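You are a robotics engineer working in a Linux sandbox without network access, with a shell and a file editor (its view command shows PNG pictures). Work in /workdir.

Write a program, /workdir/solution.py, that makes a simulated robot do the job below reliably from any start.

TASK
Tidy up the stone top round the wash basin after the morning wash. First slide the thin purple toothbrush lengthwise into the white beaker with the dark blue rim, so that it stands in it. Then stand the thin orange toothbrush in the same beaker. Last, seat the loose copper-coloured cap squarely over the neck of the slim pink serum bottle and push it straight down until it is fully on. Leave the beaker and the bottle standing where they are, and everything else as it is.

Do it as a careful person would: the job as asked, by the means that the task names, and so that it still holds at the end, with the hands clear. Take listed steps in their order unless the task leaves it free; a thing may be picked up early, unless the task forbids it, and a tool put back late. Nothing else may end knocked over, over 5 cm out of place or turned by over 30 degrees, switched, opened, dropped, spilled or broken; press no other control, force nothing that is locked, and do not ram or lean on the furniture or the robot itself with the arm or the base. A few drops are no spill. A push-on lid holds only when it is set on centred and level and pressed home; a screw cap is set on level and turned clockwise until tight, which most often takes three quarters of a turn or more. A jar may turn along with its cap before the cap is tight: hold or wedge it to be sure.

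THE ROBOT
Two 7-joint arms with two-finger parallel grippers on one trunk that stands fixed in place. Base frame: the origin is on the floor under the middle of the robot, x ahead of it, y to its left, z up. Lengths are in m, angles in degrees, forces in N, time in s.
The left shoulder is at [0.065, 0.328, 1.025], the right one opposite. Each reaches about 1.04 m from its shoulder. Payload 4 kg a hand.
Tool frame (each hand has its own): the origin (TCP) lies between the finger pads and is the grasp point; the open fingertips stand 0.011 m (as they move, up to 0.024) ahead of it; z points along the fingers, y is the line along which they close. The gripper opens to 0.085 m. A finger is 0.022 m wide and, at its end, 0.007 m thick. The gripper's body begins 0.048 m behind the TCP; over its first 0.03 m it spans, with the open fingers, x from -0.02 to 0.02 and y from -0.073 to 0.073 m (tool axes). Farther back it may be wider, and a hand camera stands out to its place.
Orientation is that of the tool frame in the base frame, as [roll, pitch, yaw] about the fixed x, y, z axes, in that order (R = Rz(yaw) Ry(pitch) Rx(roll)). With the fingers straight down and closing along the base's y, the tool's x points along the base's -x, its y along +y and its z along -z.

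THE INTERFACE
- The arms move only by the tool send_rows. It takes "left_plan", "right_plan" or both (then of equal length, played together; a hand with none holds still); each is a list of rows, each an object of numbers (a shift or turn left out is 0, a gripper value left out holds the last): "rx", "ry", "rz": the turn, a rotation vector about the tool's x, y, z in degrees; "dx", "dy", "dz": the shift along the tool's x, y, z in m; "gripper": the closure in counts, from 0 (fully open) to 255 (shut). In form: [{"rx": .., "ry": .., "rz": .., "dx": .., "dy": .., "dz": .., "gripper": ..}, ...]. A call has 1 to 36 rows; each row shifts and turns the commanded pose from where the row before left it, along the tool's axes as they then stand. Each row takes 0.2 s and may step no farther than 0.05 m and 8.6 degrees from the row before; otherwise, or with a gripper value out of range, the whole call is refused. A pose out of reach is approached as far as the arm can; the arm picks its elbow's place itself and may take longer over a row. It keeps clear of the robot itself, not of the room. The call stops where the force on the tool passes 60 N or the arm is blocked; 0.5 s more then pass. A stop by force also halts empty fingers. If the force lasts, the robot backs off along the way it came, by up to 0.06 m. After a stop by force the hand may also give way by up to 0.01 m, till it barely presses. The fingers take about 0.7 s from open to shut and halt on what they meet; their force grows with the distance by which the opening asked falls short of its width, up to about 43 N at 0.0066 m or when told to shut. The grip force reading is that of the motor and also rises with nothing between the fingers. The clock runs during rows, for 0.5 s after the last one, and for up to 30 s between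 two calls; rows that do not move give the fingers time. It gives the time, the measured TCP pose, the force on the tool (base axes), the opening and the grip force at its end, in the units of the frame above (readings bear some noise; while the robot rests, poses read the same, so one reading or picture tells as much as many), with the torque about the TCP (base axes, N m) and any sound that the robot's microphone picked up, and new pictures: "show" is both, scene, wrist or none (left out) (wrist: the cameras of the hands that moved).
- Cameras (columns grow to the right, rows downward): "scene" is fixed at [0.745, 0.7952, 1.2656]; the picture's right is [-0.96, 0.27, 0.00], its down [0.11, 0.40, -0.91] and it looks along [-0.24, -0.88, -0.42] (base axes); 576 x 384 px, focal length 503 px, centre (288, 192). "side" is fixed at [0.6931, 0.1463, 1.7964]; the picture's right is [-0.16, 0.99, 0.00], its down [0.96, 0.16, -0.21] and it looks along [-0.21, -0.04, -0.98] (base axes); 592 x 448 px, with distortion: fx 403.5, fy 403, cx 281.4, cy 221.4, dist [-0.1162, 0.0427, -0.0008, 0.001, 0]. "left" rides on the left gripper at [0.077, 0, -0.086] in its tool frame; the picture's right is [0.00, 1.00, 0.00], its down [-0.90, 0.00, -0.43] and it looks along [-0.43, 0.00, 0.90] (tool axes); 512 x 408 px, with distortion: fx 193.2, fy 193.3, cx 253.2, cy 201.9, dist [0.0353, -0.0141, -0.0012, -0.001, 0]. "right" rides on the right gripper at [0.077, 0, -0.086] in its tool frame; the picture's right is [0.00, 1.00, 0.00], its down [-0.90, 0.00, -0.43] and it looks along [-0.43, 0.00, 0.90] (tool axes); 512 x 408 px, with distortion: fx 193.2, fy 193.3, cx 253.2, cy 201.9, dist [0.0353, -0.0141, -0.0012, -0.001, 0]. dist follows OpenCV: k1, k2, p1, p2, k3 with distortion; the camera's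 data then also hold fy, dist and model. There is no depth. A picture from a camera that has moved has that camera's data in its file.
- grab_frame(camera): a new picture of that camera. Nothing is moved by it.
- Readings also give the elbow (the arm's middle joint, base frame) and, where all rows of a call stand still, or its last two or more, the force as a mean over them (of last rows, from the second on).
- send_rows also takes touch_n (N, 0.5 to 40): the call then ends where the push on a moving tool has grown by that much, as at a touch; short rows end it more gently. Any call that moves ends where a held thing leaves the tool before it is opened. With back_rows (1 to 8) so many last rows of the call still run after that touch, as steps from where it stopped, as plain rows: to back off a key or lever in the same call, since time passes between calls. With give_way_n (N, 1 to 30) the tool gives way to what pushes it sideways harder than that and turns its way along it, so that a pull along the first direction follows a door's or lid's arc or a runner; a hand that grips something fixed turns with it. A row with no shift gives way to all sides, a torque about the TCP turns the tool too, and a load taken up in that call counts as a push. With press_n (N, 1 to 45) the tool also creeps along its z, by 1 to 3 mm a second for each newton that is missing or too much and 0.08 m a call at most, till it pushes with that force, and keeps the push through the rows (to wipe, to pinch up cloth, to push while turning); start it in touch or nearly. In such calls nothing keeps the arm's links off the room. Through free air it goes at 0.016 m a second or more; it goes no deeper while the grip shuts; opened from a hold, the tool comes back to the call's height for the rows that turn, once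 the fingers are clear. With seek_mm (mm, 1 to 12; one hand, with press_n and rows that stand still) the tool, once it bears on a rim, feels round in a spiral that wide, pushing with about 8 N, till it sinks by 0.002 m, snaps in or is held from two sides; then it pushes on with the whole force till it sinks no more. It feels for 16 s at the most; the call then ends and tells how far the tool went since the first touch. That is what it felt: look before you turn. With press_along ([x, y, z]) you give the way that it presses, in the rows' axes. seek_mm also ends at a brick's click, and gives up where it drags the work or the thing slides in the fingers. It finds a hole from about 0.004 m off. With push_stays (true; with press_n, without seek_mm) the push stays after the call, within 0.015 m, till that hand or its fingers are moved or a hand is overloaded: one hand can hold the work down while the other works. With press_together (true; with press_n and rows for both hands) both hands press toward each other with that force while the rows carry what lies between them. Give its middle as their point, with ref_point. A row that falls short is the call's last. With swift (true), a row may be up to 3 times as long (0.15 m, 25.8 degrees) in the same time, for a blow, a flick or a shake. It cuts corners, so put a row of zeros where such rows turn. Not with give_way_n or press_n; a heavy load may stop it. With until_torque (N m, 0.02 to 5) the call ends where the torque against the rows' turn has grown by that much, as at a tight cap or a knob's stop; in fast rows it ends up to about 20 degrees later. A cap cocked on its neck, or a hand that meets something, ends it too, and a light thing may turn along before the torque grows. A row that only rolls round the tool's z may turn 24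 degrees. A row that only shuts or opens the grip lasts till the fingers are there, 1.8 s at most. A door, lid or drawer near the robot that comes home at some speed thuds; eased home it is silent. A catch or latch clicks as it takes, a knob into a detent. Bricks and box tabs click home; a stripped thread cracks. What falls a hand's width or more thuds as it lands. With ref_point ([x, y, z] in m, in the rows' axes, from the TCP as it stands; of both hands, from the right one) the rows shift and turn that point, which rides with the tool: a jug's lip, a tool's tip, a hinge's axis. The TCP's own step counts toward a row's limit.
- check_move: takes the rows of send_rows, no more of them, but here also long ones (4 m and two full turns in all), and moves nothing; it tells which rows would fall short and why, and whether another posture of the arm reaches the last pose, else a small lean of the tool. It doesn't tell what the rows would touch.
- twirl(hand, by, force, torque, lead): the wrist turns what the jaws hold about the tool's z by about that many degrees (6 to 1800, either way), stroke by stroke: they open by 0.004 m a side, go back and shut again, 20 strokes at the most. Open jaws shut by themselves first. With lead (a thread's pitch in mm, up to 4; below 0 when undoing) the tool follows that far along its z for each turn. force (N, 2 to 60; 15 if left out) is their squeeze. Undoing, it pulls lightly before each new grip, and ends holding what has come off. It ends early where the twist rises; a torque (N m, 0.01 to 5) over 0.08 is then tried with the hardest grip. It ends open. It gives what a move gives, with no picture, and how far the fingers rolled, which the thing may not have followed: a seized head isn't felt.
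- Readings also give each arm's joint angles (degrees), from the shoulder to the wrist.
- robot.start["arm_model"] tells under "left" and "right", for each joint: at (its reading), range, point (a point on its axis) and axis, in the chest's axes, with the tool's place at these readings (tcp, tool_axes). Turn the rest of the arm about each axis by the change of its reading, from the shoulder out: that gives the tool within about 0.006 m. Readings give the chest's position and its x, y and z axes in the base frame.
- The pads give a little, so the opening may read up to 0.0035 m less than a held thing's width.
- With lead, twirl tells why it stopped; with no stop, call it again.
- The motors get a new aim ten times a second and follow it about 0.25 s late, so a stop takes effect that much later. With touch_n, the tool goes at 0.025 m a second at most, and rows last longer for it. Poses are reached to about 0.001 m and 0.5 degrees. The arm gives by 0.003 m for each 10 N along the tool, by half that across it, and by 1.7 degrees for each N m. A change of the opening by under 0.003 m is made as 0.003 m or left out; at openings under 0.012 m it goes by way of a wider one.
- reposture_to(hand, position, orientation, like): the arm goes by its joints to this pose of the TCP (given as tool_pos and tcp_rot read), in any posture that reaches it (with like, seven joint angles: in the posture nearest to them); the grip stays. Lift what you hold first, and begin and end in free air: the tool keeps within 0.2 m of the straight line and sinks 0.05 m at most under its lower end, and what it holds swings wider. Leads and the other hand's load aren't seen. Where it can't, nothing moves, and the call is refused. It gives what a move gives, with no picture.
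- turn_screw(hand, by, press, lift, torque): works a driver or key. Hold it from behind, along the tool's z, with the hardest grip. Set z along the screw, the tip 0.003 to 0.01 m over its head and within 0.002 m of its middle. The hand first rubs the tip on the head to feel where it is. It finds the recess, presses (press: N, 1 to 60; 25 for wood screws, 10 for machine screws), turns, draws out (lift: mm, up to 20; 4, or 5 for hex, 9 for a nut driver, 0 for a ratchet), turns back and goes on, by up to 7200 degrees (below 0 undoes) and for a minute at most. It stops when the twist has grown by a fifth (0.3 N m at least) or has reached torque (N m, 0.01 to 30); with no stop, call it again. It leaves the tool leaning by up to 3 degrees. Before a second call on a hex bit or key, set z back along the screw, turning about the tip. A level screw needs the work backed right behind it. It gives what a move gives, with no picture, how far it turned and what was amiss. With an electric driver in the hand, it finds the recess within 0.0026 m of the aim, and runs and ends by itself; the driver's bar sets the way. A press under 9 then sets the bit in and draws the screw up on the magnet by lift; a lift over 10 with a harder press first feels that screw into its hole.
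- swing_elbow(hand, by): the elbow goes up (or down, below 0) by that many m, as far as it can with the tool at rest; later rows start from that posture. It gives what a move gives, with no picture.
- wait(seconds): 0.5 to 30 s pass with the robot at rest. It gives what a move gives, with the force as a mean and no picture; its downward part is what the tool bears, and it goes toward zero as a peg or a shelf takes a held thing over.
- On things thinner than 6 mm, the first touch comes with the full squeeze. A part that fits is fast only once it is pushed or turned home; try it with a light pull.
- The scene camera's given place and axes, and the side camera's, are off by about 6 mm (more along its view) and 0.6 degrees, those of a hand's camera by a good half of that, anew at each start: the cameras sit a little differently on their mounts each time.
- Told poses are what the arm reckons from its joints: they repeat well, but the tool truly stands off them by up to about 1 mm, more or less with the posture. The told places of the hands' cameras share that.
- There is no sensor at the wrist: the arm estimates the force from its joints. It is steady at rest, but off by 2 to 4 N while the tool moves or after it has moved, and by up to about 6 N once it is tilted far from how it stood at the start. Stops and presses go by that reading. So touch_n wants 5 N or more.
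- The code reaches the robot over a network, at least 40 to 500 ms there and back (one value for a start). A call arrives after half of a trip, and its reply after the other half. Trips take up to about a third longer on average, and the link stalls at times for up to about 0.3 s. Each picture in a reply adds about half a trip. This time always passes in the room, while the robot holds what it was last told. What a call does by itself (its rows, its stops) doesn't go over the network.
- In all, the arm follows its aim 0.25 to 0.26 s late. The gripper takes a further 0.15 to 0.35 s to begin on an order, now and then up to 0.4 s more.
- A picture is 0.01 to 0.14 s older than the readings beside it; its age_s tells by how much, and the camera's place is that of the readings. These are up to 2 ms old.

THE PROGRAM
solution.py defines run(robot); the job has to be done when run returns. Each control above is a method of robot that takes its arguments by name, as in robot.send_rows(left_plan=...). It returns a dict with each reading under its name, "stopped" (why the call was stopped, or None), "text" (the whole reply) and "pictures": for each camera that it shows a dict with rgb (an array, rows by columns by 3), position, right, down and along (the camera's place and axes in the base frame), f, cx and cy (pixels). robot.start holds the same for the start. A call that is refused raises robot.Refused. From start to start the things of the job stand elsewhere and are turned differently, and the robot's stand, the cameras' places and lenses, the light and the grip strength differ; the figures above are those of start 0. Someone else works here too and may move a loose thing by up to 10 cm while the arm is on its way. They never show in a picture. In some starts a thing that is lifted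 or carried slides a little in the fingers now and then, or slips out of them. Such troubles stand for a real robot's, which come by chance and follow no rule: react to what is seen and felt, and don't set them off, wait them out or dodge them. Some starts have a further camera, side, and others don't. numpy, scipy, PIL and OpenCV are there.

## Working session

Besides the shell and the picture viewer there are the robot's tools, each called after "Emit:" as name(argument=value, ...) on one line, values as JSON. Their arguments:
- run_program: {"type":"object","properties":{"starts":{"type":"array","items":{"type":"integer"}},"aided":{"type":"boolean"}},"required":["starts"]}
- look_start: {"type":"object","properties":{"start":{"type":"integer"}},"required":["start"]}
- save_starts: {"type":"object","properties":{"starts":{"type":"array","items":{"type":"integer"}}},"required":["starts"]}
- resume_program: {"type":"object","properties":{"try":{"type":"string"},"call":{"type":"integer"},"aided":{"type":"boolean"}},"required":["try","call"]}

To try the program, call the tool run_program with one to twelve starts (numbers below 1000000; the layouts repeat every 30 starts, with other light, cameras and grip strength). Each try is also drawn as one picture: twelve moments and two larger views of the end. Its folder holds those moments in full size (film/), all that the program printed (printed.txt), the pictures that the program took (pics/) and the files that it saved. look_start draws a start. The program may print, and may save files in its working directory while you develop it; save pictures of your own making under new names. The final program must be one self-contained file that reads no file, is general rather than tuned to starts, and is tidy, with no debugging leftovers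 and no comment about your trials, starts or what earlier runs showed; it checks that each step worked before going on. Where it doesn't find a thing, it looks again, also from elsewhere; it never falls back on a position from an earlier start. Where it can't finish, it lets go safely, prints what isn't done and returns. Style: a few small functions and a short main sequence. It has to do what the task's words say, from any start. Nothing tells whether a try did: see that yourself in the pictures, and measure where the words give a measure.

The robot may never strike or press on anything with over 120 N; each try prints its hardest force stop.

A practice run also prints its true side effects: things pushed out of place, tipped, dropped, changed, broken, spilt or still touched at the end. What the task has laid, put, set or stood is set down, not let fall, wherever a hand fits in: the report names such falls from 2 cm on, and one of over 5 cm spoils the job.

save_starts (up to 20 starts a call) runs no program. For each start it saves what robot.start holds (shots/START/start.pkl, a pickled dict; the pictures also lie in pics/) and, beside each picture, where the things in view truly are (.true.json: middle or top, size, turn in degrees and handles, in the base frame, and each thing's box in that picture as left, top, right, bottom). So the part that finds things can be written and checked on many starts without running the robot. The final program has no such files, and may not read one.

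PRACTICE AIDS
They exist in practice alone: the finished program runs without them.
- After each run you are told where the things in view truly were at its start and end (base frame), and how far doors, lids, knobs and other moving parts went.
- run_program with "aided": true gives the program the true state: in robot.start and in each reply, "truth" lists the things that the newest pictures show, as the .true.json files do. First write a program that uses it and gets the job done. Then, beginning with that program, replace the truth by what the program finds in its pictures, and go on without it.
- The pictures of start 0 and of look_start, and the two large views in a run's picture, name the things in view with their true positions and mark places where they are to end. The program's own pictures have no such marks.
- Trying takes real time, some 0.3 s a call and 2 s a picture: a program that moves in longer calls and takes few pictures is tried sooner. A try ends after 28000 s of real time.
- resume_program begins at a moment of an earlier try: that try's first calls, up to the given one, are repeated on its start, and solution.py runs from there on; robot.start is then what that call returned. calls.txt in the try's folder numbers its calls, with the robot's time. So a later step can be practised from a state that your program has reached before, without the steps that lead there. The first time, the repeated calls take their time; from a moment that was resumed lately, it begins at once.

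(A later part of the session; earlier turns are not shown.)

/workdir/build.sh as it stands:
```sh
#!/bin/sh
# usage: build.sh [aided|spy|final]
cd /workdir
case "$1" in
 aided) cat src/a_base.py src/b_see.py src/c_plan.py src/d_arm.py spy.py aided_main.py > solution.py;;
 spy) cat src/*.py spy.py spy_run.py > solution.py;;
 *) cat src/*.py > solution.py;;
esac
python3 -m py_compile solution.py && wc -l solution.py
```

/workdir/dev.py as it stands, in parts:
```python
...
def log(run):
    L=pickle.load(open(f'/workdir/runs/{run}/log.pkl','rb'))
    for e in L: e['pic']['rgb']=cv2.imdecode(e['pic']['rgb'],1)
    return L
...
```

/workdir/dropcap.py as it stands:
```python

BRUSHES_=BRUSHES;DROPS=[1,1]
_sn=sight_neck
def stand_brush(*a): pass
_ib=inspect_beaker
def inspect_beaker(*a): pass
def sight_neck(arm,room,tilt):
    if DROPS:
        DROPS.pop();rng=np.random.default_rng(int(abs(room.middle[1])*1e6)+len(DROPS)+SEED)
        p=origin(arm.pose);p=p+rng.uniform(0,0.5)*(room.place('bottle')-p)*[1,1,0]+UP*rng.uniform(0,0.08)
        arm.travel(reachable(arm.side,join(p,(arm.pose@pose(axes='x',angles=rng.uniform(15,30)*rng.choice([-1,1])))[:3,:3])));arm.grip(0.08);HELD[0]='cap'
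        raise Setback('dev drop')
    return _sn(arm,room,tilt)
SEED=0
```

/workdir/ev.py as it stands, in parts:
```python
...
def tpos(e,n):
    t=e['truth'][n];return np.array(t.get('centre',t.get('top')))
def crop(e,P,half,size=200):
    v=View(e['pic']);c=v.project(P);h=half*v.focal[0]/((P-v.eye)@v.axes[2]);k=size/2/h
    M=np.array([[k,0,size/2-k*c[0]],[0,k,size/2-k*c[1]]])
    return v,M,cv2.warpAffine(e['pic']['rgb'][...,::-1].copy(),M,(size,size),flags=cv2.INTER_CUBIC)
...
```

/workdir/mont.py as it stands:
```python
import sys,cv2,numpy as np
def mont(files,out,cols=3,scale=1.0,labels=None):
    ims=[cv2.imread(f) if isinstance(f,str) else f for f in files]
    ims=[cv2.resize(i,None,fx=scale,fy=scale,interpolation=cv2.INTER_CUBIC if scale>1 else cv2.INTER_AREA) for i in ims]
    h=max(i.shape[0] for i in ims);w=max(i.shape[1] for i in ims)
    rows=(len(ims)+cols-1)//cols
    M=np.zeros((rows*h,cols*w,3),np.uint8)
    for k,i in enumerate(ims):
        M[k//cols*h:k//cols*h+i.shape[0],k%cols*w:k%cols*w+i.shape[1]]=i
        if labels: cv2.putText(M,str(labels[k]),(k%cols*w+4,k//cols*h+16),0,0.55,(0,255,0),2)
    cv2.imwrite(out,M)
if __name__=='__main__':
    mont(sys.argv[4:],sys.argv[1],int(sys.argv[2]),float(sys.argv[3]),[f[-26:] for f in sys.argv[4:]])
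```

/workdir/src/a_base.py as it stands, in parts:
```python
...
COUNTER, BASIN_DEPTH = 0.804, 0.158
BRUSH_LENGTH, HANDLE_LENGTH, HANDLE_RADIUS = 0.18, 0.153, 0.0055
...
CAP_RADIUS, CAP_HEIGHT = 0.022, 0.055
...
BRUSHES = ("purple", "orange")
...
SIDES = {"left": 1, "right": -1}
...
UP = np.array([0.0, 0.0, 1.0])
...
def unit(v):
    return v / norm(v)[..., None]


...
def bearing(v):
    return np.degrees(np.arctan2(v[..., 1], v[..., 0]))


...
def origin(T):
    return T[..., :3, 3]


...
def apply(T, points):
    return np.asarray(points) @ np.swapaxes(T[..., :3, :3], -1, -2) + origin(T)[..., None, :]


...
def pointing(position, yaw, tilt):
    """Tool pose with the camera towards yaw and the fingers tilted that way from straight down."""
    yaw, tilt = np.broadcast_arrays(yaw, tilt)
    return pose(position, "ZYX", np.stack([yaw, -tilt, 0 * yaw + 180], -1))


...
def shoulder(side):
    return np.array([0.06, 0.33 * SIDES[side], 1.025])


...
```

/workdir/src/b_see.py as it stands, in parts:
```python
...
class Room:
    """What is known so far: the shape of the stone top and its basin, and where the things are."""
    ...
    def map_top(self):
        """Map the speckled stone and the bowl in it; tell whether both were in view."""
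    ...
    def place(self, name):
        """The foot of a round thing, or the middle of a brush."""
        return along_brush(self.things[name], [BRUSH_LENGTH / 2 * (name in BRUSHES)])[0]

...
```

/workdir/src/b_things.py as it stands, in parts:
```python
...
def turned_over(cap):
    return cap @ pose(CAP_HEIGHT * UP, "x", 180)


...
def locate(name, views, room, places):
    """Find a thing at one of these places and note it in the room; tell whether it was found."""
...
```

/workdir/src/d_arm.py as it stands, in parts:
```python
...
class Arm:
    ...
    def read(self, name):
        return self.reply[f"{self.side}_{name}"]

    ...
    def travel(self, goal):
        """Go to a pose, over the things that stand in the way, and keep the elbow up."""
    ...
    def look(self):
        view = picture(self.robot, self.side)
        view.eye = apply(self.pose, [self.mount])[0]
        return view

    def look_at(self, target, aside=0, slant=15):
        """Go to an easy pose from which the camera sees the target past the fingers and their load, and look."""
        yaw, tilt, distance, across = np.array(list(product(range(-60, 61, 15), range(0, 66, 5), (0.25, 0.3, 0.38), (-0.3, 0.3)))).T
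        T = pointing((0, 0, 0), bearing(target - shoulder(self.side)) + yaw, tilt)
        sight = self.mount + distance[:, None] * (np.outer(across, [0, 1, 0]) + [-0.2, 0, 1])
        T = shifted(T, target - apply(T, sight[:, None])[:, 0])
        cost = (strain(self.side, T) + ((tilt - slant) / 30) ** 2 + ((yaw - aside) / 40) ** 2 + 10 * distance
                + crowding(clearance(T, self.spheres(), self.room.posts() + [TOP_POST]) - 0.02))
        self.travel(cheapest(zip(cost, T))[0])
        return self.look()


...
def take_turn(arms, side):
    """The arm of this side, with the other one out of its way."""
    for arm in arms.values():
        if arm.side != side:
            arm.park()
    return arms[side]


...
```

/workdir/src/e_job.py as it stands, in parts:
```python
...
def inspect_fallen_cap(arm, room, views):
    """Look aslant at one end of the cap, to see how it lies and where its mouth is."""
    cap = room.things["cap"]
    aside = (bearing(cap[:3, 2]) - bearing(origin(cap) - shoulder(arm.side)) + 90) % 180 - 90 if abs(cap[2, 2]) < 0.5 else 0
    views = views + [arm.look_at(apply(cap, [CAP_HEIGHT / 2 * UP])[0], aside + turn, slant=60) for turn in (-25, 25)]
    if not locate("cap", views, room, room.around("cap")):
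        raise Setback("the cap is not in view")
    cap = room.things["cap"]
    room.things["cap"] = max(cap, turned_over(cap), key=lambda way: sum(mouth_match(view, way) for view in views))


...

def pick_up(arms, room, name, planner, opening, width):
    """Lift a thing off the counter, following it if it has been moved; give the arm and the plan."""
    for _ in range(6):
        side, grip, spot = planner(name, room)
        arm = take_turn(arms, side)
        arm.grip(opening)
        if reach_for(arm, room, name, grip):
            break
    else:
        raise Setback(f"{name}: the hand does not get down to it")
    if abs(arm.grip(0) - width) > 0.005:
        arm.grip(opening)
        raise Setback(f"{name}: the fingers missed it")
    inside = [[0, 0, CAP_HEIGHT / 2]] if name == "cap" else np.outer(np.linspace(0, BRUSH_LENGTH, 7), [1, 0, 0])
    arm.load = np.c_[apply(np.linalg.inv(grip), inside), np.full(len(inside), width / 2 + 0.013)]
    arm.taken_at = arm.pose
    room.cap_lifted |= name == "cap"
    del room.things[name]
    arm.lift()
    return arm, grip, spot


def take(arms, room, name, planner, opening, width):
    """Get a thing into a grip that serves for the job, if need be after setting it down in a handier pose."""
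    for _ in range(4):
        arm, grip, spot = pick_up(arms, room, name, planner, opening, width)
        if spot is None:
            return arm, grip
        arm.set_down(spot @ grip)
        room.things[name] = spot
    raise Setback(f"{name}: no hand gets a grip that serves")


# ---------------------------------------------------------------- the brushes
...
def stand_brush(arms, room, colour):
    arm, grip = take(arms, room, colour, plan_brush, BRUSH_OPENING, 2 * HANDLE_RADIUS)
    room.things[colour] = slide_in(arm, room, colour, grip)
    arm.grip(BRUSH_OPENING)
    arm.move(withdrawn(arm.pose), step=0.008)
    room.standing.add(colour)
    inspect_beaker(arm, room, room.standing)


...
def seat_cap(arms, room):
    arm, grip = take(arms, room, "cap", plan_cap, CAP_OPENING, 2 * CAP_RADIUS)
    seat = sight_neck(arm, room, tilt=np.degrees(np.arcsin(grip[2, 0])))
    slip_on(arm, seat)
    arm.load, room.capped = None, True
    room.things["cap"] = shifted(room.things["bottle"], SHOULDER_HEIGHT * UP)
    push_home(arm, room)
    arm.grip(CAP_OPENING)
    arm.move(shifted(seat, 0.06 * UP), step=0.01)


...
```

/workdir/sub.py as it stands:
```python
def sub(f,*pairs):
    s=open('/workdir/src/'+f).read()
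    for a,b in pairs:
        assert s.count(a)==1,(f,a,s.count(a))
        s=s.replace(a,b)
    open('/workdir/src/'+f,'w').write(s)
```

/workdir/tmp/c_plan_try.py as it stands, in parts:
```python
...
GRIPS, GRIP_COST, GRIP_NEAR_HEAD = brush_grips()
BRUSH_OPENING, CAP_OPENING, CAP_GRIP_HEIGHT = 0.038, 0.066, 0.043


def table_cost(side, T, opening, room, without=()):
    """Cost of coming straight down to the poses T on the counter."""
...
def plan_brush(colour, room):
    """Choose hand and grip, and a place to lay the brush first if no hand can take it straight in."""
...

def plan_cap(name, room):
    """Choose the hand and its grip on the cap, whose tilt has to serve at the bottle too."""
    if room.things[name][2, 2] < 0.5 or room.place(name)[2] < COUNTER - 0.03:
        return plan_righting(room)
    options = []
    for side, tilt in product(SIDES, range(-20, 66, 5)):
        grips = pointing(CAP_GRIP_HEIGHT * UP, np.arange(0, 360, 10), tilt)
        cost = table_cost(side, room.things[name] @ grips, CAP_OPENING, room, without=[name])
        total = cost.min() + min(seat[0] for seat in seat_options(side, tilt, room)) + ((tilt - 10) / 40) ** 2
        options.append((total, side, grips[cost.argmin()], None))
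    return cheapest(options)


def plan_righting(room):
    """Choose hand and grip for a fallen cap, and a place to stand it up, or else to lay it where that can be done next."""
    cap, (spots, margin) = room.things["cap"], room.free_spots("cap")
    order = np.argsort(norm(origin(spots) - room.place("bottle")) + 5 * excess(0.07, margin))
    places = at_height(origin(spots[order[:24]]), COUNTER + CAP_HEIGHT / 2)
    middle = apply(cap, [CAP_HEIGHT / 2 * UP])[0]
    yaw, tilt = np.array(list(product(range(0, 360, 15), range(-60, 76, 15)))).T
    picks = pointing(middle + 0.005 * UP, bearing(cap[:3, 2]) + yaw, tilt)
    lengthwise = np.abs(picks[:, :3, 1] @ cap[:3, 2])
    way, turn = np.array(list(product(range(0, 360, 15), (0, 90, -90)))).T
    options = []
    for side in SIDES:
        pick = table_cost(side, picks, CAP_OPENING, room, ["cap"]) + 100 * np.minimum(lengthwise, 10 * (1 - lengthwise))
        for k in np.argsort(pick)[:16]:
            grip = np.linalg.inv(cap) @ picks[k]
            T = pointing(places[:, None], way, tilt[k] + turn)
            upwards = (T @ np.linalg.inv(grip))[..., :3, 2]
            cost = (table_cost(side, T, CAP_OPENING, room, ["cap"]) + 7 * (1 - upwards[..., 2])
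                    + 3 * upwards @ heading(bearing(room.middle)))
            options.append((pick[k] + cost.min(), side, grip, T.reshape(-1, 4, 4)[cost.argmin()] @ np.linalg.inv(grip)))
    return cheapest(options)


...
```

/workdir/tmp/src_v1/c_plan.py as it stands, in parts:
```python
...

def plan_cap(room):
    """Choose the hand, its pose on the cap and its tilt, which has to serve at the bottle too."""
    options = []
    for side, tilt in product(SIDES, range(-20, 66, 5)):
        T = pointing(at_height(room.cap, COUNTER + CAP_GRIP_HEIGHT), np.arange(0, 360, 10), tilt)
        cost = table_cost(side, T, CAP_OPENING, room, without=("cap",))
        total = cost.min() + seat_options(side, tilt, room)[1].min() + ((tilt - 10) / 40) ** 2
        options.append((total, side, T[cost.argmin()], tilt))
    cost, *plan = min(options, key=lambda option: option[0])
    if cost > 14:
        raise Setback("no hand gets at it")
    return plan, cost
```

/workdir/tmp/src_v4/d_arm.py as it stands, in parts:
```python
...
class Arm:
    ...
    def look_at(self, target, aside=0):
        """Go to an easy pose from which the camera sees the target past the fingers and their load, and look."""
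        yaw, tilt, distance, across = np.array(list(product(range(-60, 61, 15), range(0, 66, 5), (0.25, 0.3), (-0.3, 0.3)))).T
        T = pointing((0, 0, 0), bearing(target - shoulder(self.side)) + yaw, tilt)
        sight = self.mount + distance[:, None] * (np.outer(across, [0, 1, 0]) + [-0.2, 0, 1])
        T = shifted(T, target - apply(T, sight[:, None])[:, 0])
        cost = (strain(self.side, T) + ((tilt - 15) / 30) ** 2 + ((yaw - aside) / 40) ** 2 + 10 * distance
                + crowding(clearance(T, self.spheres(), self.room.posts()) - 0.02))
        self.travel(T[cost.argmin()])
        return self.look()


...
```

```bash
cd /workdir && python3 - <<'E'
from sub import sub
s=open('tmp/c_plan_try.py').read();open('src/c_plan.py','w').write(s)
sub('c_plan.py',
('''    middle = apply(cap, [CAP_HEIGHT / 2 * UP])[0]
''','''    middle = apply(cap, [CAP_HEIGHT / 2 * UP])[0] + 0.005 * UP * (abs(cap[2, 2]) < 0.5)
'''),
('''pointing(middle + 0.005 * UP, bearing''','''pointing(middle, bearing'''),
('''        pick = table_cost(side, picks, CAP_OPENING, room, ["cap"]) + 100 * np.minimum(lengthwise, 10 * (1 - lengthwise))
''','''        pick = table_cost(side, picks, CAP_HEIGHT + PLAY, room, ["cap"]) + 100 * np.minimum(lengthwise, 10 * (1 - lengthwise))
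'''),
('''BRUSH_OPENING, CAP_OPENING, CAP_GRIP_HEIGHT = 0.038, 0.066, 0.043
''','''PLAY, CAP_GRIP_HEIGHT = 0.022, 0.043
BRUSH_OPENING, CAP_OPENING = 0.038, 2 * CAP_RADIUS + PLAY
'''))
sub('d_arm.py',
('''    def look_at(self, target, aside=0, slant=15):
        """Go to an easy pose from which the camera sees the target past the fingers and their load, and look."""
''','''    def look_at(self, target, aside=0, askew_to=None):
        """Go to an easy pose from which the camera sees the target past the fingers, if need be askew to an axis, and look."""
'''),
('''((tilt - slant) / 30) ** 2''','''((tilt - 15) / 30) ** 2'''),
('''        self.travel(cheapest(zip(cost, T))[0])
''','''        if askew_to is not None:
            cost += 20 * np.abs(np.abs(unit(target - apply(T, [self.mount])[:, 0]) @ askew_to) - 0.7) - 8
        self.travel(cheapest(zip(cost, T))[0])
'''))
sub('e_job.py',
('''    aside = (bearing(cap[:3, 2]) - bearing(origin(cap) - shoulder(arm.side)) + 90) % 180 - 90 if abs(cap[2, 2]) < 0.5 else 0
    views = views + [arm.look_at(apply(cap, [CAP_HEIGHT / 2 * UP])[0], aside + turn, slant=60) for turn in (-25, 25)]
''','''    views = views + [arm.look_at(apply(cap, [CAP_HEIGHT / 2 * UP])[0], aside, askew_to=cap[:3, 2]) for aside in (-30, 30)]
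'''),
('''def pick_up(arms, room, name, planner, opening, width):
    """Lift a thing off the counter, following it if it has been moved; give the arm and the plan."""
    for _ in range(6):
        side, grip, spot = planner(name, room)
        arm = take_turn(arms, side)
''','''def pick_up(arms, room, name):
    """Lift a thing off the counter, following it if it has been moved; give the arm and the plan."""
    for _ in range(6):
        side, grip, spot = plan_brush(name, room) if name in BRUSHES else plan_cap(room)
        width = 2 * HANDLE_RADIUS if name in BRUSHES else CAP_HEIGHT if abs(grip[2, 1]) > 0.7 else 2 * CAP_RADIUS
        arm, opening = take_turn(arms, side), max(width + PLAY, BRUSH_OPENING)
'''),
('''def take(arms, room, name, planner, opening, width):''','''def take(arms, room, name):'''),
('''pick_up(arms, room, name, planner, opening, width)
''','''pick_up(arms, room, name)
'''),
('''        room.things[name] = spot
''','''        room.things[name] = spot
        if name == "cap":
            inspect_fallen_cap(arm, room, [])
'''),
('''take(arms, room, colour, plan_brush, BRUSH_OPENING, 2 * HANDLE_RADIUS)''','''take(arms, room, colour)'''),
('''take(arms, room, "cap", plan_cap, CAP_OPENING, 2 * CAP_RADIUS)''','''take(arms, room, "cap")'''))
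sub('c_plan.py',
('''def plan_cap(name, room):''','''def plan_cap(room):'''),
('''    if room.things[name][2, 2] < 0.5 or room.place(name)[2] < COUNTER - 0.03:''','''    if room.things["cap"][2, 2] < 0.5 or room.place("cap")[2] < COUNTER - 0.03:'''),
('''room.things[name] @ grips, CAP_OPENING, room, without=[name])''','''room.things["cap"] @ grips, CAP_OPENING, room, without=["cap"])'''))
E
cat > tmp/c7.py <<'E'
exec(open('ev.py').read())
np.set_printoptions(precision=2)
for r,t1 in (("024_start2",104),("024_start19",192),("024_start7",112),("024_start24",94),("024_start2",241),("024_start7",311),("023_start24",66),("023_start24",320),("023_start7",150)):
    L=dev.log(r);V=views(r,lambda e:e['tag'].startswith('survey'))
    room=Room({e['cam']:e['pic'] for e in L[:4]});room.views+=[v for e,v in V][:3];room.map_top()
    S=[(e,v) for e,v in V if e['t']<=t1+1][-7:];vs=[v for e,v in S];room.cap_lifted=True
    for n in ('beaker','bottle','cap','purple','orange'): locate(n,vs,room,room.top)
    cap=room.things['cap']
    for c in (cap,turned_over(cap)):
        room.things['cap']=c;t=time.time();oc=cheapest;best=[]
        def cheapest(o): o=list(o);b=min(o,key=lambda x:x[0]);best.append(b[0]);return b[1:]
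        side,grip,spot=plan_cap(room);cheapest=oc;T=c@grip
        print(r,'at',origin(c),'z',c[:3,2],'|',side,round(best[-1],1),'ends' if abs(grip[2,1])>.7 else 'side','tool z',T[:3,2],'->',*((origin(spot),spot[:3,2],(spot@grip)[:3,2]) if spot is not None else ()),round(time.time()-t,1))
E
python3 tmp/c7.py
```

```text
024_start2 at [0.31 0.67 0.83] z [0.71 0.7  0.  ] | left 2.0 side tool z [-0.18 -0.18 -0.97] -> [0.53 0.69 0.8 ] [ 0. -0.  1.] [-0.48  0.84 -0.26] 0.5
024_start2 at [0.35 0.71 0.83] z [-0.71 -0.7  -0.  ] | left 0.7 side tool z [ 0.18  0.18 -0.97] -> [0.53 0.69 0.8 ] [-0.  0.  1.] [-0.48  0.84 -0.26] 0.5
024_start19 at [0.57 0.13 0.83] z [-0.15  0.99  0.  ] | left 4.0 ends tool z [ 0. -0. -1.] -> [0.65 0.2  0.83] [-0.97  0.26  0.  ] [ 0. -0. -1.] 0.4
024_start19 at [0.57 0.19 0.83] z [ 0.15 -0.99 -0.  ] | left 0.5 side tool z [-0.07  0.49 -0.87] -> [0.76 0.14 0.8 ] [0. 0. 1.] [ 0.84 -0.22 -0.5 ] 0.4
024_start7 at [0.67 0.11 0.83] z [0.62 0.78 0.  ] | left 4.1 ends tool z [ 0.2  -0.16 -0.97] -> [0.65 0.1  0.83] [-0.97  0.26  0.  ] [ 0.07  0.25 -0.97] 0.5
024_start7 at [0.7  0.15 0.83] z [-0.62 -0.78 -0.  ] | right 0.4 side tool z [ 0.31  0.39 -0.87] -> [0.69 0.05 0.8 ] [-0.  0.  1.] [-0.    0.87 -0.5 ] 0.5
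024_start24 at [ 0.7  -0.43  0.83] z [0.27 0.96 0.  ] | right 6.7 ends tool z [ 0.48 -0.13 -0.87] -> [ 0.71 -0.52  0.83] [-0.5   0.87  0.  ] [ 0.43  0.25 -0.87] 0.5
024_start24 at [ 0.72 -0.38  0.83] z [-0.27 -0.96 -0.  ] | right 6.9 ends tool z [ 0.48 -0.13 -0.87] -> [ 0.75 -0.51  0.83] [-0.71  0.71 -0.  ] [ 0.61  0.61 -0.5 ] 0.5
024_start2 at [0.68 0.47 0.65] z [0. 0. 1.] | left 0.0 side tool z [ 0.  0. -1.] -> [0.31 0.62 0.8 ] [-0. -0.  1.] [-0. -0. -1.] 0.4
024_start2 at [0.68 0.47 0.7 ] z [ 0. -0. -1.] | left 10.4 side tool z [ 0. -0. -1.] -> [0.55 0.66 0.83] [-0.5   0.87 -0.  ] [-0.5   0.87 -0.  ] 0.4
024_start7 at [ 0.78 -0.27  0.67] z [0.36 0.93 0.  ] | right 4.2 ends tool z [ 0.24 -0.09 -0.97] -> [0.65 0.1  0.83] [-0.87  0.5   0.  ] [ 0.13  0.22 -0.97] 0.4
024_start7 at [ 0.8  -0.22  0.67] z [-0.36 -0.93 -0.  ] | right 0.8 side tool z [ 0.18  0.47 -0.87] -> [0.69 0.05 0.8 ] [-0.  0.  1.] [-0.    0.87 -0.5 ] 0.5
023_start24 at [ 0.65 -0.4   0.8 ] z [0. 0. 1.] | right 0.7 side tool z [-0.13 -0.11 -0.98] -> 0.0
023_start24 at [ 0.65 -0.4   0.86] z [ 0. -0. -1.] | right 5.6 side tool z [-0.   -0.5  -0.87] -> [ 0.44 -0.46  0.83] [-0.26  0.97 -0.  ] [-0.22  0.84 -0.5 ] 0.4
023_start24 at [ 0.83 -0.55  0.83] z [-0.95  0.33  0.  ] | right 3.6 side tool z [ 0.47 -0.16 -0.87] -> [ 0.43 -0.43  0.8 ] [-0.  0.  1.] [-0.22  0.84 -0.5 ] 0.5
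023_start24 at [ 0.78 -0.54  0.83] z [ 0.95 -0.33 -0.  ] | right 7.8 side tool z [ 0.47 -0.16 -0.87] -> [ 0.64 -0.33  0.83] [-0.26  0.97 -0.  ] [-0.13  0.48 -0.87] 0.5
023_start7 at [0.68 0.01 0.8 ] z [0. 0. 1.] | left 1.0 side tool z [ 0.54  0.45 -0.71] -> 0.1
023_start7 at [0.68 0.01 0.86] z [ 0. -0. -1.] | right 6.6 side tool z [ 0.43  0.25 -0.87] -> [0.69 0.05 0.83] [ 0.  1. -0.] [ 0.    0.87 -0.5 ] 0.5
```

```bash
cd /workdir && python3 -c "
from sub import sub
sub('c_plan.py',('7 * (1 - upwards[..., 2])','9 * (1 - upwards[..., 2])'))" && ./build.sh spy && sed 's/^SEED=0/SEED=5/' dropcap.py >> solution.py
```

```text
1247 solution.py
```

Emit:
run_program(starts=[2,24,19,8], aided=true)

```text
start 2: the program ran to its end; ended at 750 s after 283 calls; force stops 0; side effects: pink serum/cap tipped; picture: runs/026_start2/film.png
truly, at the start (base frame, m): toothbrush middle [0.452, 0.435, 0.812], turned -47.0 degrees; white beaker top [0.493, 0.784, 0.808], turned 165.0 degrees; toothbrush middle [0.561, 0.274, 0.812], turned 133.0 degrees; serum bottle middle [0.417, 0.607, 0.871], turned -23.0 degrees; serum cap middle [0.368, 0.678, 0.831], turned -45.0 degrees; toothbrush beaker middle [0.493, 0.784, 0.857], turned 165.0 degrees
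truly, at the end (base frame, m): toothbrush middle [0.452, 0.435, 0.812], turned -47.0 degrees; white beaker top [0.493, 0.784, 0.808], turned 165.0 degrees; toothbrush middle [0.561, 0.274, 0.812], turned 133.0 degrees; serum bottle middle [0.417, 0.607, 0.871], turned -23.0 degrees
truly, parts that move: switch box cover turns from 0 (shut) to 120 (open) degrees: -0 at the start, -0 to -0 on the way, -0 at the end; basin tap lever turns from 0 (shut) to 25 (open) degrees: -0 at the start, -0 to -0 on the way, -0 at the end
Setback: dev drop
Setback: cap: no longer in view
Setback: cap: no longer in view
Setback: cap: no longer in view
Setback: cap: no longer in view
Setback: cap: no longer in view
Setback: cap: no longer in view
Setback: cap: no longer in view
Setback: cap: no longer in view
Setback: cap: no longer in view
Not done: purple brush into the beaker, orange brush into the beaker, cap onto the bottle, last check

start 24: the program ran to its end; ended at 528 s after 192 calls; force stops 0; side effects: pink serum/cap tipped; picture: runs/026_start24/film.png
truly, at the start (base frame, m): toothbrush middle [0.273, -0.518, 0.812], turned 54.0 degrees; white beaker top [0.766, -0.418, 0.808], turned -161.0 degrees; toothbrush middle [0.18, -0.725, 0.812], turned -128.0 degrees; serum bottle middle [0.569, -0.439, 0.871], turned -23.0 degrees; serum cap middle [0.643, -0.404, 0.831], turned -135.0 degrees; basin tap lever middle [0.641, -0.828, 0.9], turned to -0.0 degrees (shut 0.0, open 25.0); toothbrush beaker middle [0.766, -0.418, 0.857], turned -161.0 degrees
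truly, at the end (base frame, m): toothbrush middle [0.273, -0.518, 0.812], turned 54.0 degrees; white beaker top [0.766, -0.418, 0.808], turned -161.0 degrees; toothbrush middle [0.18, -0.725, 0.812], turned -128.0 degrees; serum bottle middle [0.569, -0.439, 0.871], turned -23.0 degrees
truly, parts that move: basin tap lever turns from 0 (shut) to 25 (open) degrees: -0 at the start, -0 to -0 on the way, -0 at the end; switch box cover turns from 0 (shut) to 120 (open) degrees: -0 at the start, -0 to -0 on the way, -0 at the end
Setback: dev drop
Setback: no hand gets there
Setback: no hand gets there
Setback: no hand gets there
Setback: no hand gets there
Setback: no hand gets there
Setback: no hand gets there
Setback: no hand gets there
Setback: no hand gets there
Setback: no hand gets there
Not done: purple brush into the beaker, orange brush into the beaker, cap onto the bottle, last check

start 19: the program ran to its end; ended at 586 s after 229 calls; force stops 0; side effects: none; picture: runs/026_start19/film.png
truly, at the start (base frame, m): toothbrush middle [0.565, 0.007, 0.812], turned -178.0 degrees; white beaker top [0.834, 0.239, 0.808], turned 72.0 degrees; toothbrush middle [0.592, -0.418, 0.812], turned 136.0 degrees; serum bottle middle [0.728, 0.282, 0.871], turned -74.0 degrees; serum cap middle [0.658, 0.25, 0.831], turned -90.0 degrees
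truly, at the end (base frame, m): toothbrush middle [0.565, 0.007, 0.812], turned -178.0 degrees; white beaker top [0.834, 0.239, 0.808], turned 72.0 degrees; toothbrush middle [0.592, -0.418, 0.812], turned 136.0 degrees; serum bottle middle [0.728, 0.282, 0.871], turned -74.0 degrees
truly, parts that move: switch box cover turns from 0 (shut) to 120 (open) degrees: -0 at the start, -0 to -0 on the way, -0 at the end; basin tap lever turns from 0 (shut) to 25 (open) degrees: -0 at the start, -0 to -0 on the way, -0 at the end; vanity left door turns from 0 (shut) to 100 (open) degrees: 0 at the start, 0 to 0 on the way, 0 at the end
Setback: the arm fell short
Setback: the arm fell short
Setback: dev drop
Setback: it slipped out of the fingers
Setback: it slipped out of the fingers
Not done: purple brush into the beaker, orange brush into the beaker

start 8: the program ran to its end; ended at 636 s after 210 calls; force stops 0; side effects: pink serum/cap tipped; picture: runs/026_start8/film.png
truly, at the start (base frame, m): toothbrush middle [0.533, -0.122, 0.812], turned -104.0 degrees; white beaker top [0.791, 0.161, 0.808], turned -164.0 degrees; toothbrush middle [0.623, -0.351, 0.812], turned -8.0 degrees; serum bottle middle [0.717, 0.35, 0.871], turned 141.0 degrees; serum cap middle [0.69, 0.252, 0.831], turned -90.0 degrees
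truly, at the end (base frame, m): toothbrush middle [0.533, -0.122, 0.812], turned -104.0 degrees; white beaker top [0.791, 0.161, 0.808], turned -164.0 degrees; toothbrush middle [0.623, -0.351, 0.812], turned -8.0 degrees; serum bottle middle [0.717, 0.35, 0.871], turned 140.0 degrees
truly, parts that move: switch box cover turns from 0 (shut) to 120 (open) degrees: -0 at the start, -0 to -0 on the way, -0 at the end
Setback: dev drop
Setback: no hand gets there
Setback: no hand gets there
Setback: no hand gets there
Setback: no hand gets there
Setback: no hand gets there
Setback: no hand gets there
Setback: no hand gets there
Setback: no hand gets there
Setback: no hand gets there
Not done: purple brush into the beaker, orange brush into the beaker, cap onto the bottle, last check
```

```bash
cd /workdir && for s in 2 24 8; do echo == $s; awk '/dev drop/{f=1} f' runs/026_start$s/trace.txt | grep -vE "^  #|LOCATE (purple|orange|beaker|bottle)" | head -22 | cut -c1-170; done; echo == 19; grep -B3 "fell short" runs/026_start19/trace.txt | cut -c1-200; cat > tmp/c8.py <<'E'
exec(open('ev.py').read())
ims=[];labs=[]
for r in sys.argv[1:]:
    L=[e for e in dev.log(r) if e['cam'] in SIDES and e['t']>0]
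    k=[i for i,e in enumerate(L) if e['tag'].startswith('look_again')]
    k=[i for i in k if i>6][:1] or [min(len(L)-1,12)]
    for e in L[k[0]-2:k[0]+1]: ims.append(e['pic']['rgb'][...,::-1].copy());labs.append(r[4:]+' '+e['tag'])
mont(ims,'tmp/a.png',3,0.9,labs)
E
python3 tmp/c8.py 026_start2 026_start24 026_start8
```

```text
== 2
SETBACK seat_cap dev drop
FALLEN [0.42 0.91 0.  ] mouth [[-0.17, 0.03, -0.21, 0.04, 0.02]] true -25.0 90
LOCATE cap 5 True q 0.6 [0.388 0.7   0.826] [-11.6 -19.2]
COST 0.9 
COST -0.6 
FALLEN [0.41 0.91 0.  ] mouth [[-0.19, 0.04, -0.21, 0.05, 0.03, 0.02, 0.26]] true -25.0 90
LOCATE cap 7 True q 0.61 [0.389 0.699 0.826] [-10.7 -19.6]
STATE [-0.41 -0.91 -0.  ] true -25.0 90
COST 0.6 left
FALLEN [-0.41 -0.91 -0.  ] mouth [[0.0]] true -25.0 90
LOCATE cap 1 True q 0.71 [0.411 0.745 0.826] [11.2 25.5]
FALLEN [-0.4  -0.92 -0.  ] mouth [[0.0]] true -25.0 90
LOCATE cap 1 True q 0.66 [0.411 0.746 0.826] [11.  27.5]
PICKED cap left relay
COST -2.5 
COST -2.7 
FALLEN [0. 0. 1.] mouth [[-0.3, -0.31]] true -111.0 180
LOCATE cap 2 True q 0.57 [0.529 0.694 0.804] [0.  0.8]
STATE [ 0. -0. -1.] true -111.0 180
COST 7.7 left
FALLEN [ 0. -0. -1.] mouth [[0.11]] true -111.0 180
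LOCATE cap 1 True q 0.59 [0.531 0.692 0.859] [ 1.8 -1.5]
== 24
SETBACK seat_cap dev drop
FALLEN [-0.73  0.68  0.  ] mouth [[0.0, 0.0, -0.0, -0.0, 0.0]] true 48.0 90
LOCATE cap 5 True q 0.72 [ 0.716 -0.432  0.826] [ 25.4 -20.3]
COST -2.6 
COST -1.5 
FALLEN [-0.74  0.68  0.  ] mouth [[0.0, 0.0, -0.0, -0.0, 0.0, -0.16, -0.12]] true 48.0 90
LOCATE cap 7 True q 0.73 [ 0.715 -0.432  0.826] [ 24.  -19.8]
STATE [ 0.74 -0.68 -0.  ] true 48.0 90
COST 20.9 right
SETBACK pick_up no hand gets there
FALLEN [ 0.73 -0.69 -0.  ] mouth [[0.0, 0.0, 0.0, 0.0, 0.0]] true 48.0 90
LOCATE cap 5 True q 0.71 [ 0.677 -0.394  0.826] [-14.4  17.9]
COST -2.6 
COST -1.5 
FALLEN [ 0.74 -0.68 -0.  ] mouth [[0.0, 0.0, 0.0, 0.0, 0.0, 0.15, 0.18]] true 48.0 90
LOCATE cap 7 True q 0.72 [ 0.674 -0.394  0.826] [-16.5  17.6]
STATE [ 0.74 -0.68 -0.  ] true 48.0 90
COST 20.8 right
SETBACK pick_up no hand gets there
FALLEN [ 0.72 -0.69 -0.  ] mouth [[0.0, 0.0, 0.0, 0.0, 0.0]] true 48.0 90
LOCATE cap 5 True q 0.71 [ 0.676 -0.395  0.826] [-14.5  17.1]
COST -2.6 
== 8
SETBACK seat_cap dev drop
FALLEN [-0.69  0.73  0.  ] mouth [[-0.0, -0.0, -0.01, 0.0, 0.0]] true 39.0 91
LOCATE cap 5 True q 0.65 [0.803 0.293 0.826] [48.2  9.1]
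COST -2.8 
COST -1.8 
FALLEN [-0.68  0.74  0.  ] mouth [[-0.01, 0.0, -0.01, 0.0, 0.0, 0.1, 0.15]] true -140.0 90
LOCATE cap 7 True q 0.64 [0.804 0.292 0.826] [ 17.8 -19.5]
STATE [-0.68  0.74  0.  ] true -140.0 90
COST 26.0 left
SETBACK pick_up no hand gets there
FALLEN [-0.69  0.72  0.  ] mouth [[-0.01, -0.0, -0.01, 0.0, -0.0]] true -140.0 90
LOCATE cap 5 True q 0.62 [0.803 0.293 0.826] [ 17.1 -18.8]
COST -2.8 
COST -1.9 
FALLEN [-0.69  0.73  0.  ] mouth [[-0.01, 0.0, -0.01, 0.0, 0.0, 0.07, 0.15]] true -140.0 90
LOCATE cap 7 True q 0.63 [0.804 0.293 0.826] [ 17.7 -18.9]
STATE [-0.69  0.73  0.  ] true -140.0 90
COST 26.1 left
SETBACK pick_up no hand gets there
FALLEN [-0.69  0.73  0.  ] mouth [[-0.0, 0.0, -0.01, 0.0, 0.0]] true -140.0 90
LOCATE cap 5 True q 0.68 [0.803 0.293 0.826] [ 17.2 -18.9]
COST -2.8 
== 19
  #16 47.6 send_ l [0.6589, 0.2506, 0.9175] F[0.5, 2.1, -1.5] op0.0432 q[-3, 32, -15, 94, 14, 29, -9]  
PICKED cap left None
  #17 51.2 send_ l [0.6886, 0.2635, 0.9484] F[-8.2, 4.3, 27.0] op0.0432 q[23, 36, 3, 85, 43, 46, -45]  
SETBACK seat_cap the arm fell short
  #18 54.7 send_ l [0.658, 0.2517, 0.8971] F[-0.4, 2.6, -0.9] op0.0432 q[-4, 34, -15, 94, 15, 28, -9]  
SETBACK let_go the arm fell short
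```

View /workdir/tmp/a.png

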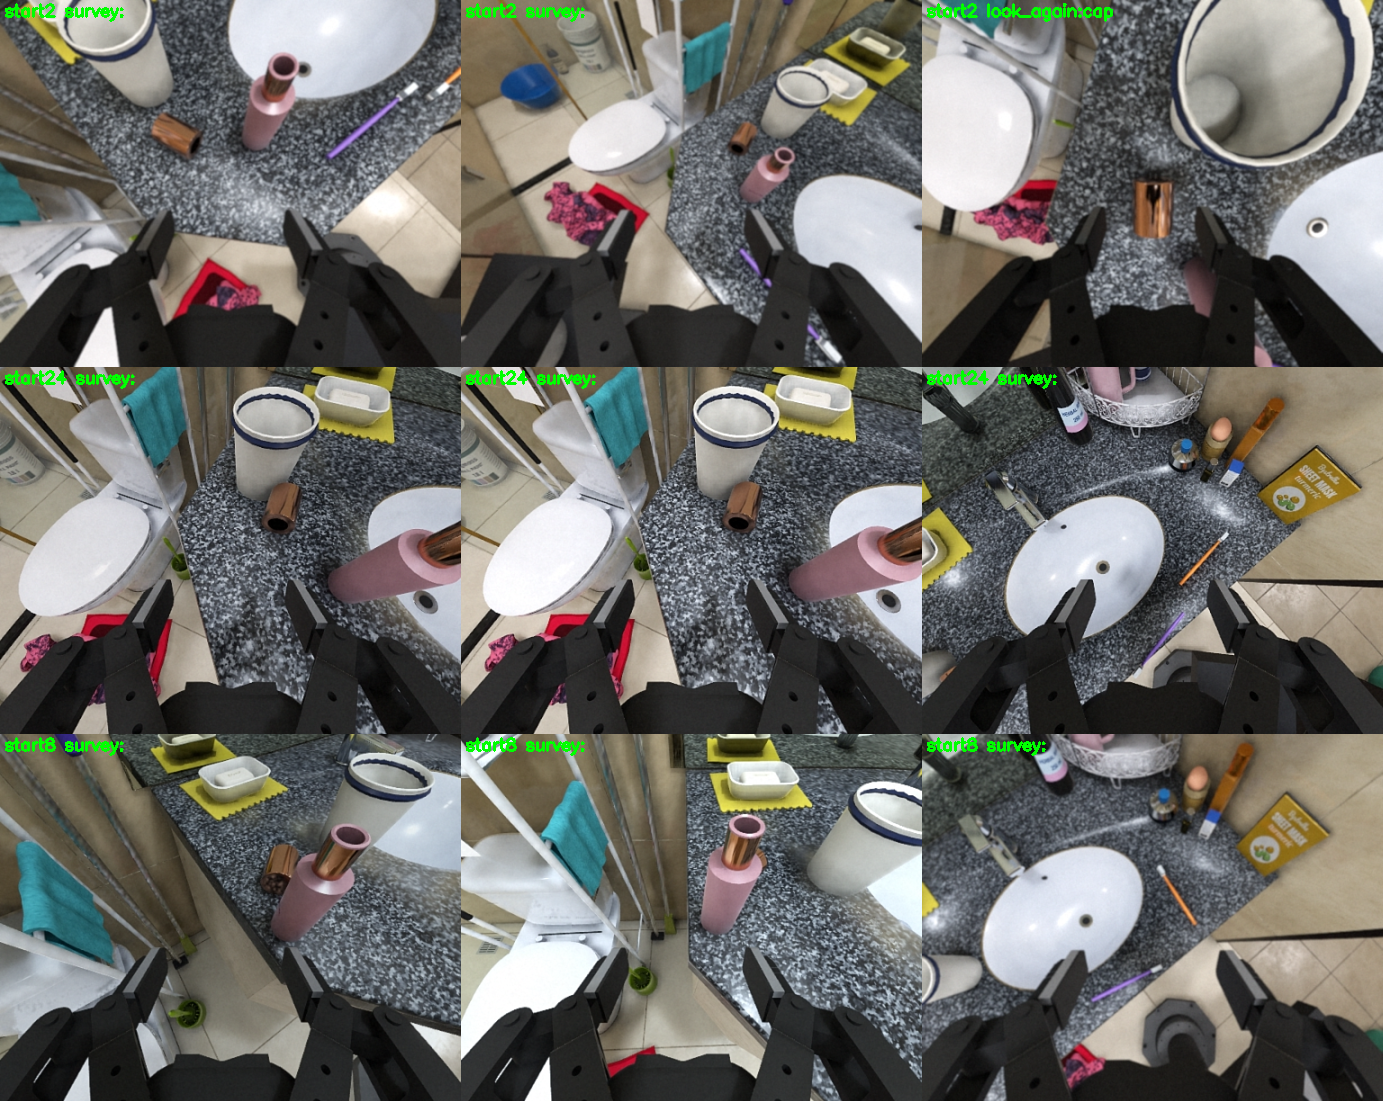

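```bash
cd /workdir && awk '/dev drop/{f=1} f' runs/026_start2/trace.txt | grep -vE "LOCATE (purple|orange|beaker|bottle)" | sed -n 42,62p | cut -c1-170; echo; awk '/dev drop/{f=1} f' runs/026_start19/trace.txt | grep -E "STATE|PICKED|SETBACK|left the tool|SIGHT|snap|CHANGE cap" | cut -c1-150;  cat > tmp/c8.py <<'E'
exec(open('ev.py').read())
ims=[];labs=[]
L=[e for e in dev.log('026_start2') if e['cam'] in SIDES and e['tag'].startswith('look_again')]
for e in L[4:8]: ims.append(crop(e,tpos(e,'cap'),0.08,300)[2]);labs.append(str(e['t']))
for e in L[4:8]: v,M,_=crop(e,tpos(e,'cap'),0.08,300);ims.append(np.uint8(255*cv2.merge([cv2.warpAffine(v.layers['copper'],M,(300,300))]*3)));labs.append('')
mont(ims,'tmp/a.png',4,0.9,labs)
E
python3 tmp/c8.py
```

```text
COST -2.7 
  #55 150.1 send_ l [0.6245, 0.5538, 0.9027] F[-0.6, -1.6, 0.3] op0.0675 q[33, 87, 99, 72, -42, 70, -63]  
  #56 153.6 swing l [0.6244, 0.5546, 0.903] F[0.0, -0.1, 0.4] op0.0675 q[22, 60, 43, 72, 20, 62, -104]  
FALLEN [0. 0. 1.] mouth [[-0.3, -0.31]] true -111.0 180
LOCATE cap 2 True q 0.57 [0.529 0.694 0.804] [0.  0.8]
STATE [ 0. -0. -1.] true -111.0 180
COST 7.7 left
  #58 156.4 send_ l [0.6243, 0.5545, 0.9027] F[0.1, 0.0, 0.5] op0.0648 q[22, 60, 43, 72, 20, 62, -104]  
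  #59 163.4 send_ l [0.5289, 0.6935, 0.9007] F[-0.3, -0.1, -0.3] op0.0648 q[-16, 60, 6, 51, 34, 90, 58]  
FALLEN [ 0. -0. -1.] mouth [[0.11]] true -111.0 180
LOCATE cap 1 True q 0.59 [0.531 0.692 0.859] [ 1.8 -1.5]
  #61 165.6 send_ l [0.5313, 0.6913, 0.8665] F[-0.9, 0.0, 0.4] op0.0648 q[-16, 62, 5, 52, 34, 87, 56]  
  #62 168.2 send_ l [0.5303, 0.6916, 0.8319] F[-0.1, 0.0, 0.9] op0.0648 q[-16, 65, 6, 53, 34, 84, 54]  
FALLEN [0.68 0.74 0.  ] mouth [[0.0]] true -111.0 180
LOCATE cap 1 True q 0.39 [0.53  0.667 0.826] [  0.7 -25.5]
  #64 170.5 send_ l [0.5309, 0.6912, 0.9018] F[-1.5, 0.2, 0.7] op0.0648 q[-16, 60, 6, 51, 34, 90, 58]  
FALLEN [0. 0. 1.] mouth [[-0.11]] true -111.0 180
LOCATE cap 1 True q 0.59 [0.53  0.691 0.804] [ 1.2 -1.7]
SETBACK pick_up cap: no longer in view
  #66 176.5 send_ l [0.6114, 0.3094, 1.1345] F[-0.1, 0.3, 0.5] op0.0648 q[4, 9, -1, 90, 11, 46, -19]  
  #68 180.4 send_ l [0.4657, 0.502, 1.1338] F[-0.8, -1.4, 0.5] op0.0648 q[6, 3, 8, 96, 33, 67, -74]  

SETBACK seat_cap dev drop
STATE [0.83 0.56 0.  ] true -57.0 90
PICKED cap left relay
STATE [-0.97  0.25 -0.  ] true 75.0 90
  #112 310.2 send_ r [0.5956, 0.1611, 0.9013] F[-0.6, 1.4, 0.0] op0.0328 q[64, 57, 11, 57, 40, 59, -94] stopped in row 5 (right hand): the held thing 
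SETBACK pick_up it slipped out of the fingers
STATE [-0.97  0.25 -0.  ] true 76.0 90
PICKED cap right relay
  #141 390.2 send_ r [0.7244, 0.1434, 0.9021] F[-0.4, 0.2, -0.1] op0.0312 q[12, 64, -30, 49, -12, 41, -118] stopped in row 23 (right hand): the held t
SETBACK seat_cap it slipped out of the fingers
STATE [-0.11 -0.99 -0.  ] true -6.0 90
PICKED cap right relay
STATE [0. 0. 1.] true 73.0 0
PICKED cap left None
SIGHT err [ 0.2 -0.5] tilt 14.999999999999998 0
  #223 572.0 send_ l [0.7291, 0.282, 0.9532] F[-4.8, 3.0, 24.7] op0.0435 q[15, 43, 22, 63, -17, 60, 5]  snap
```

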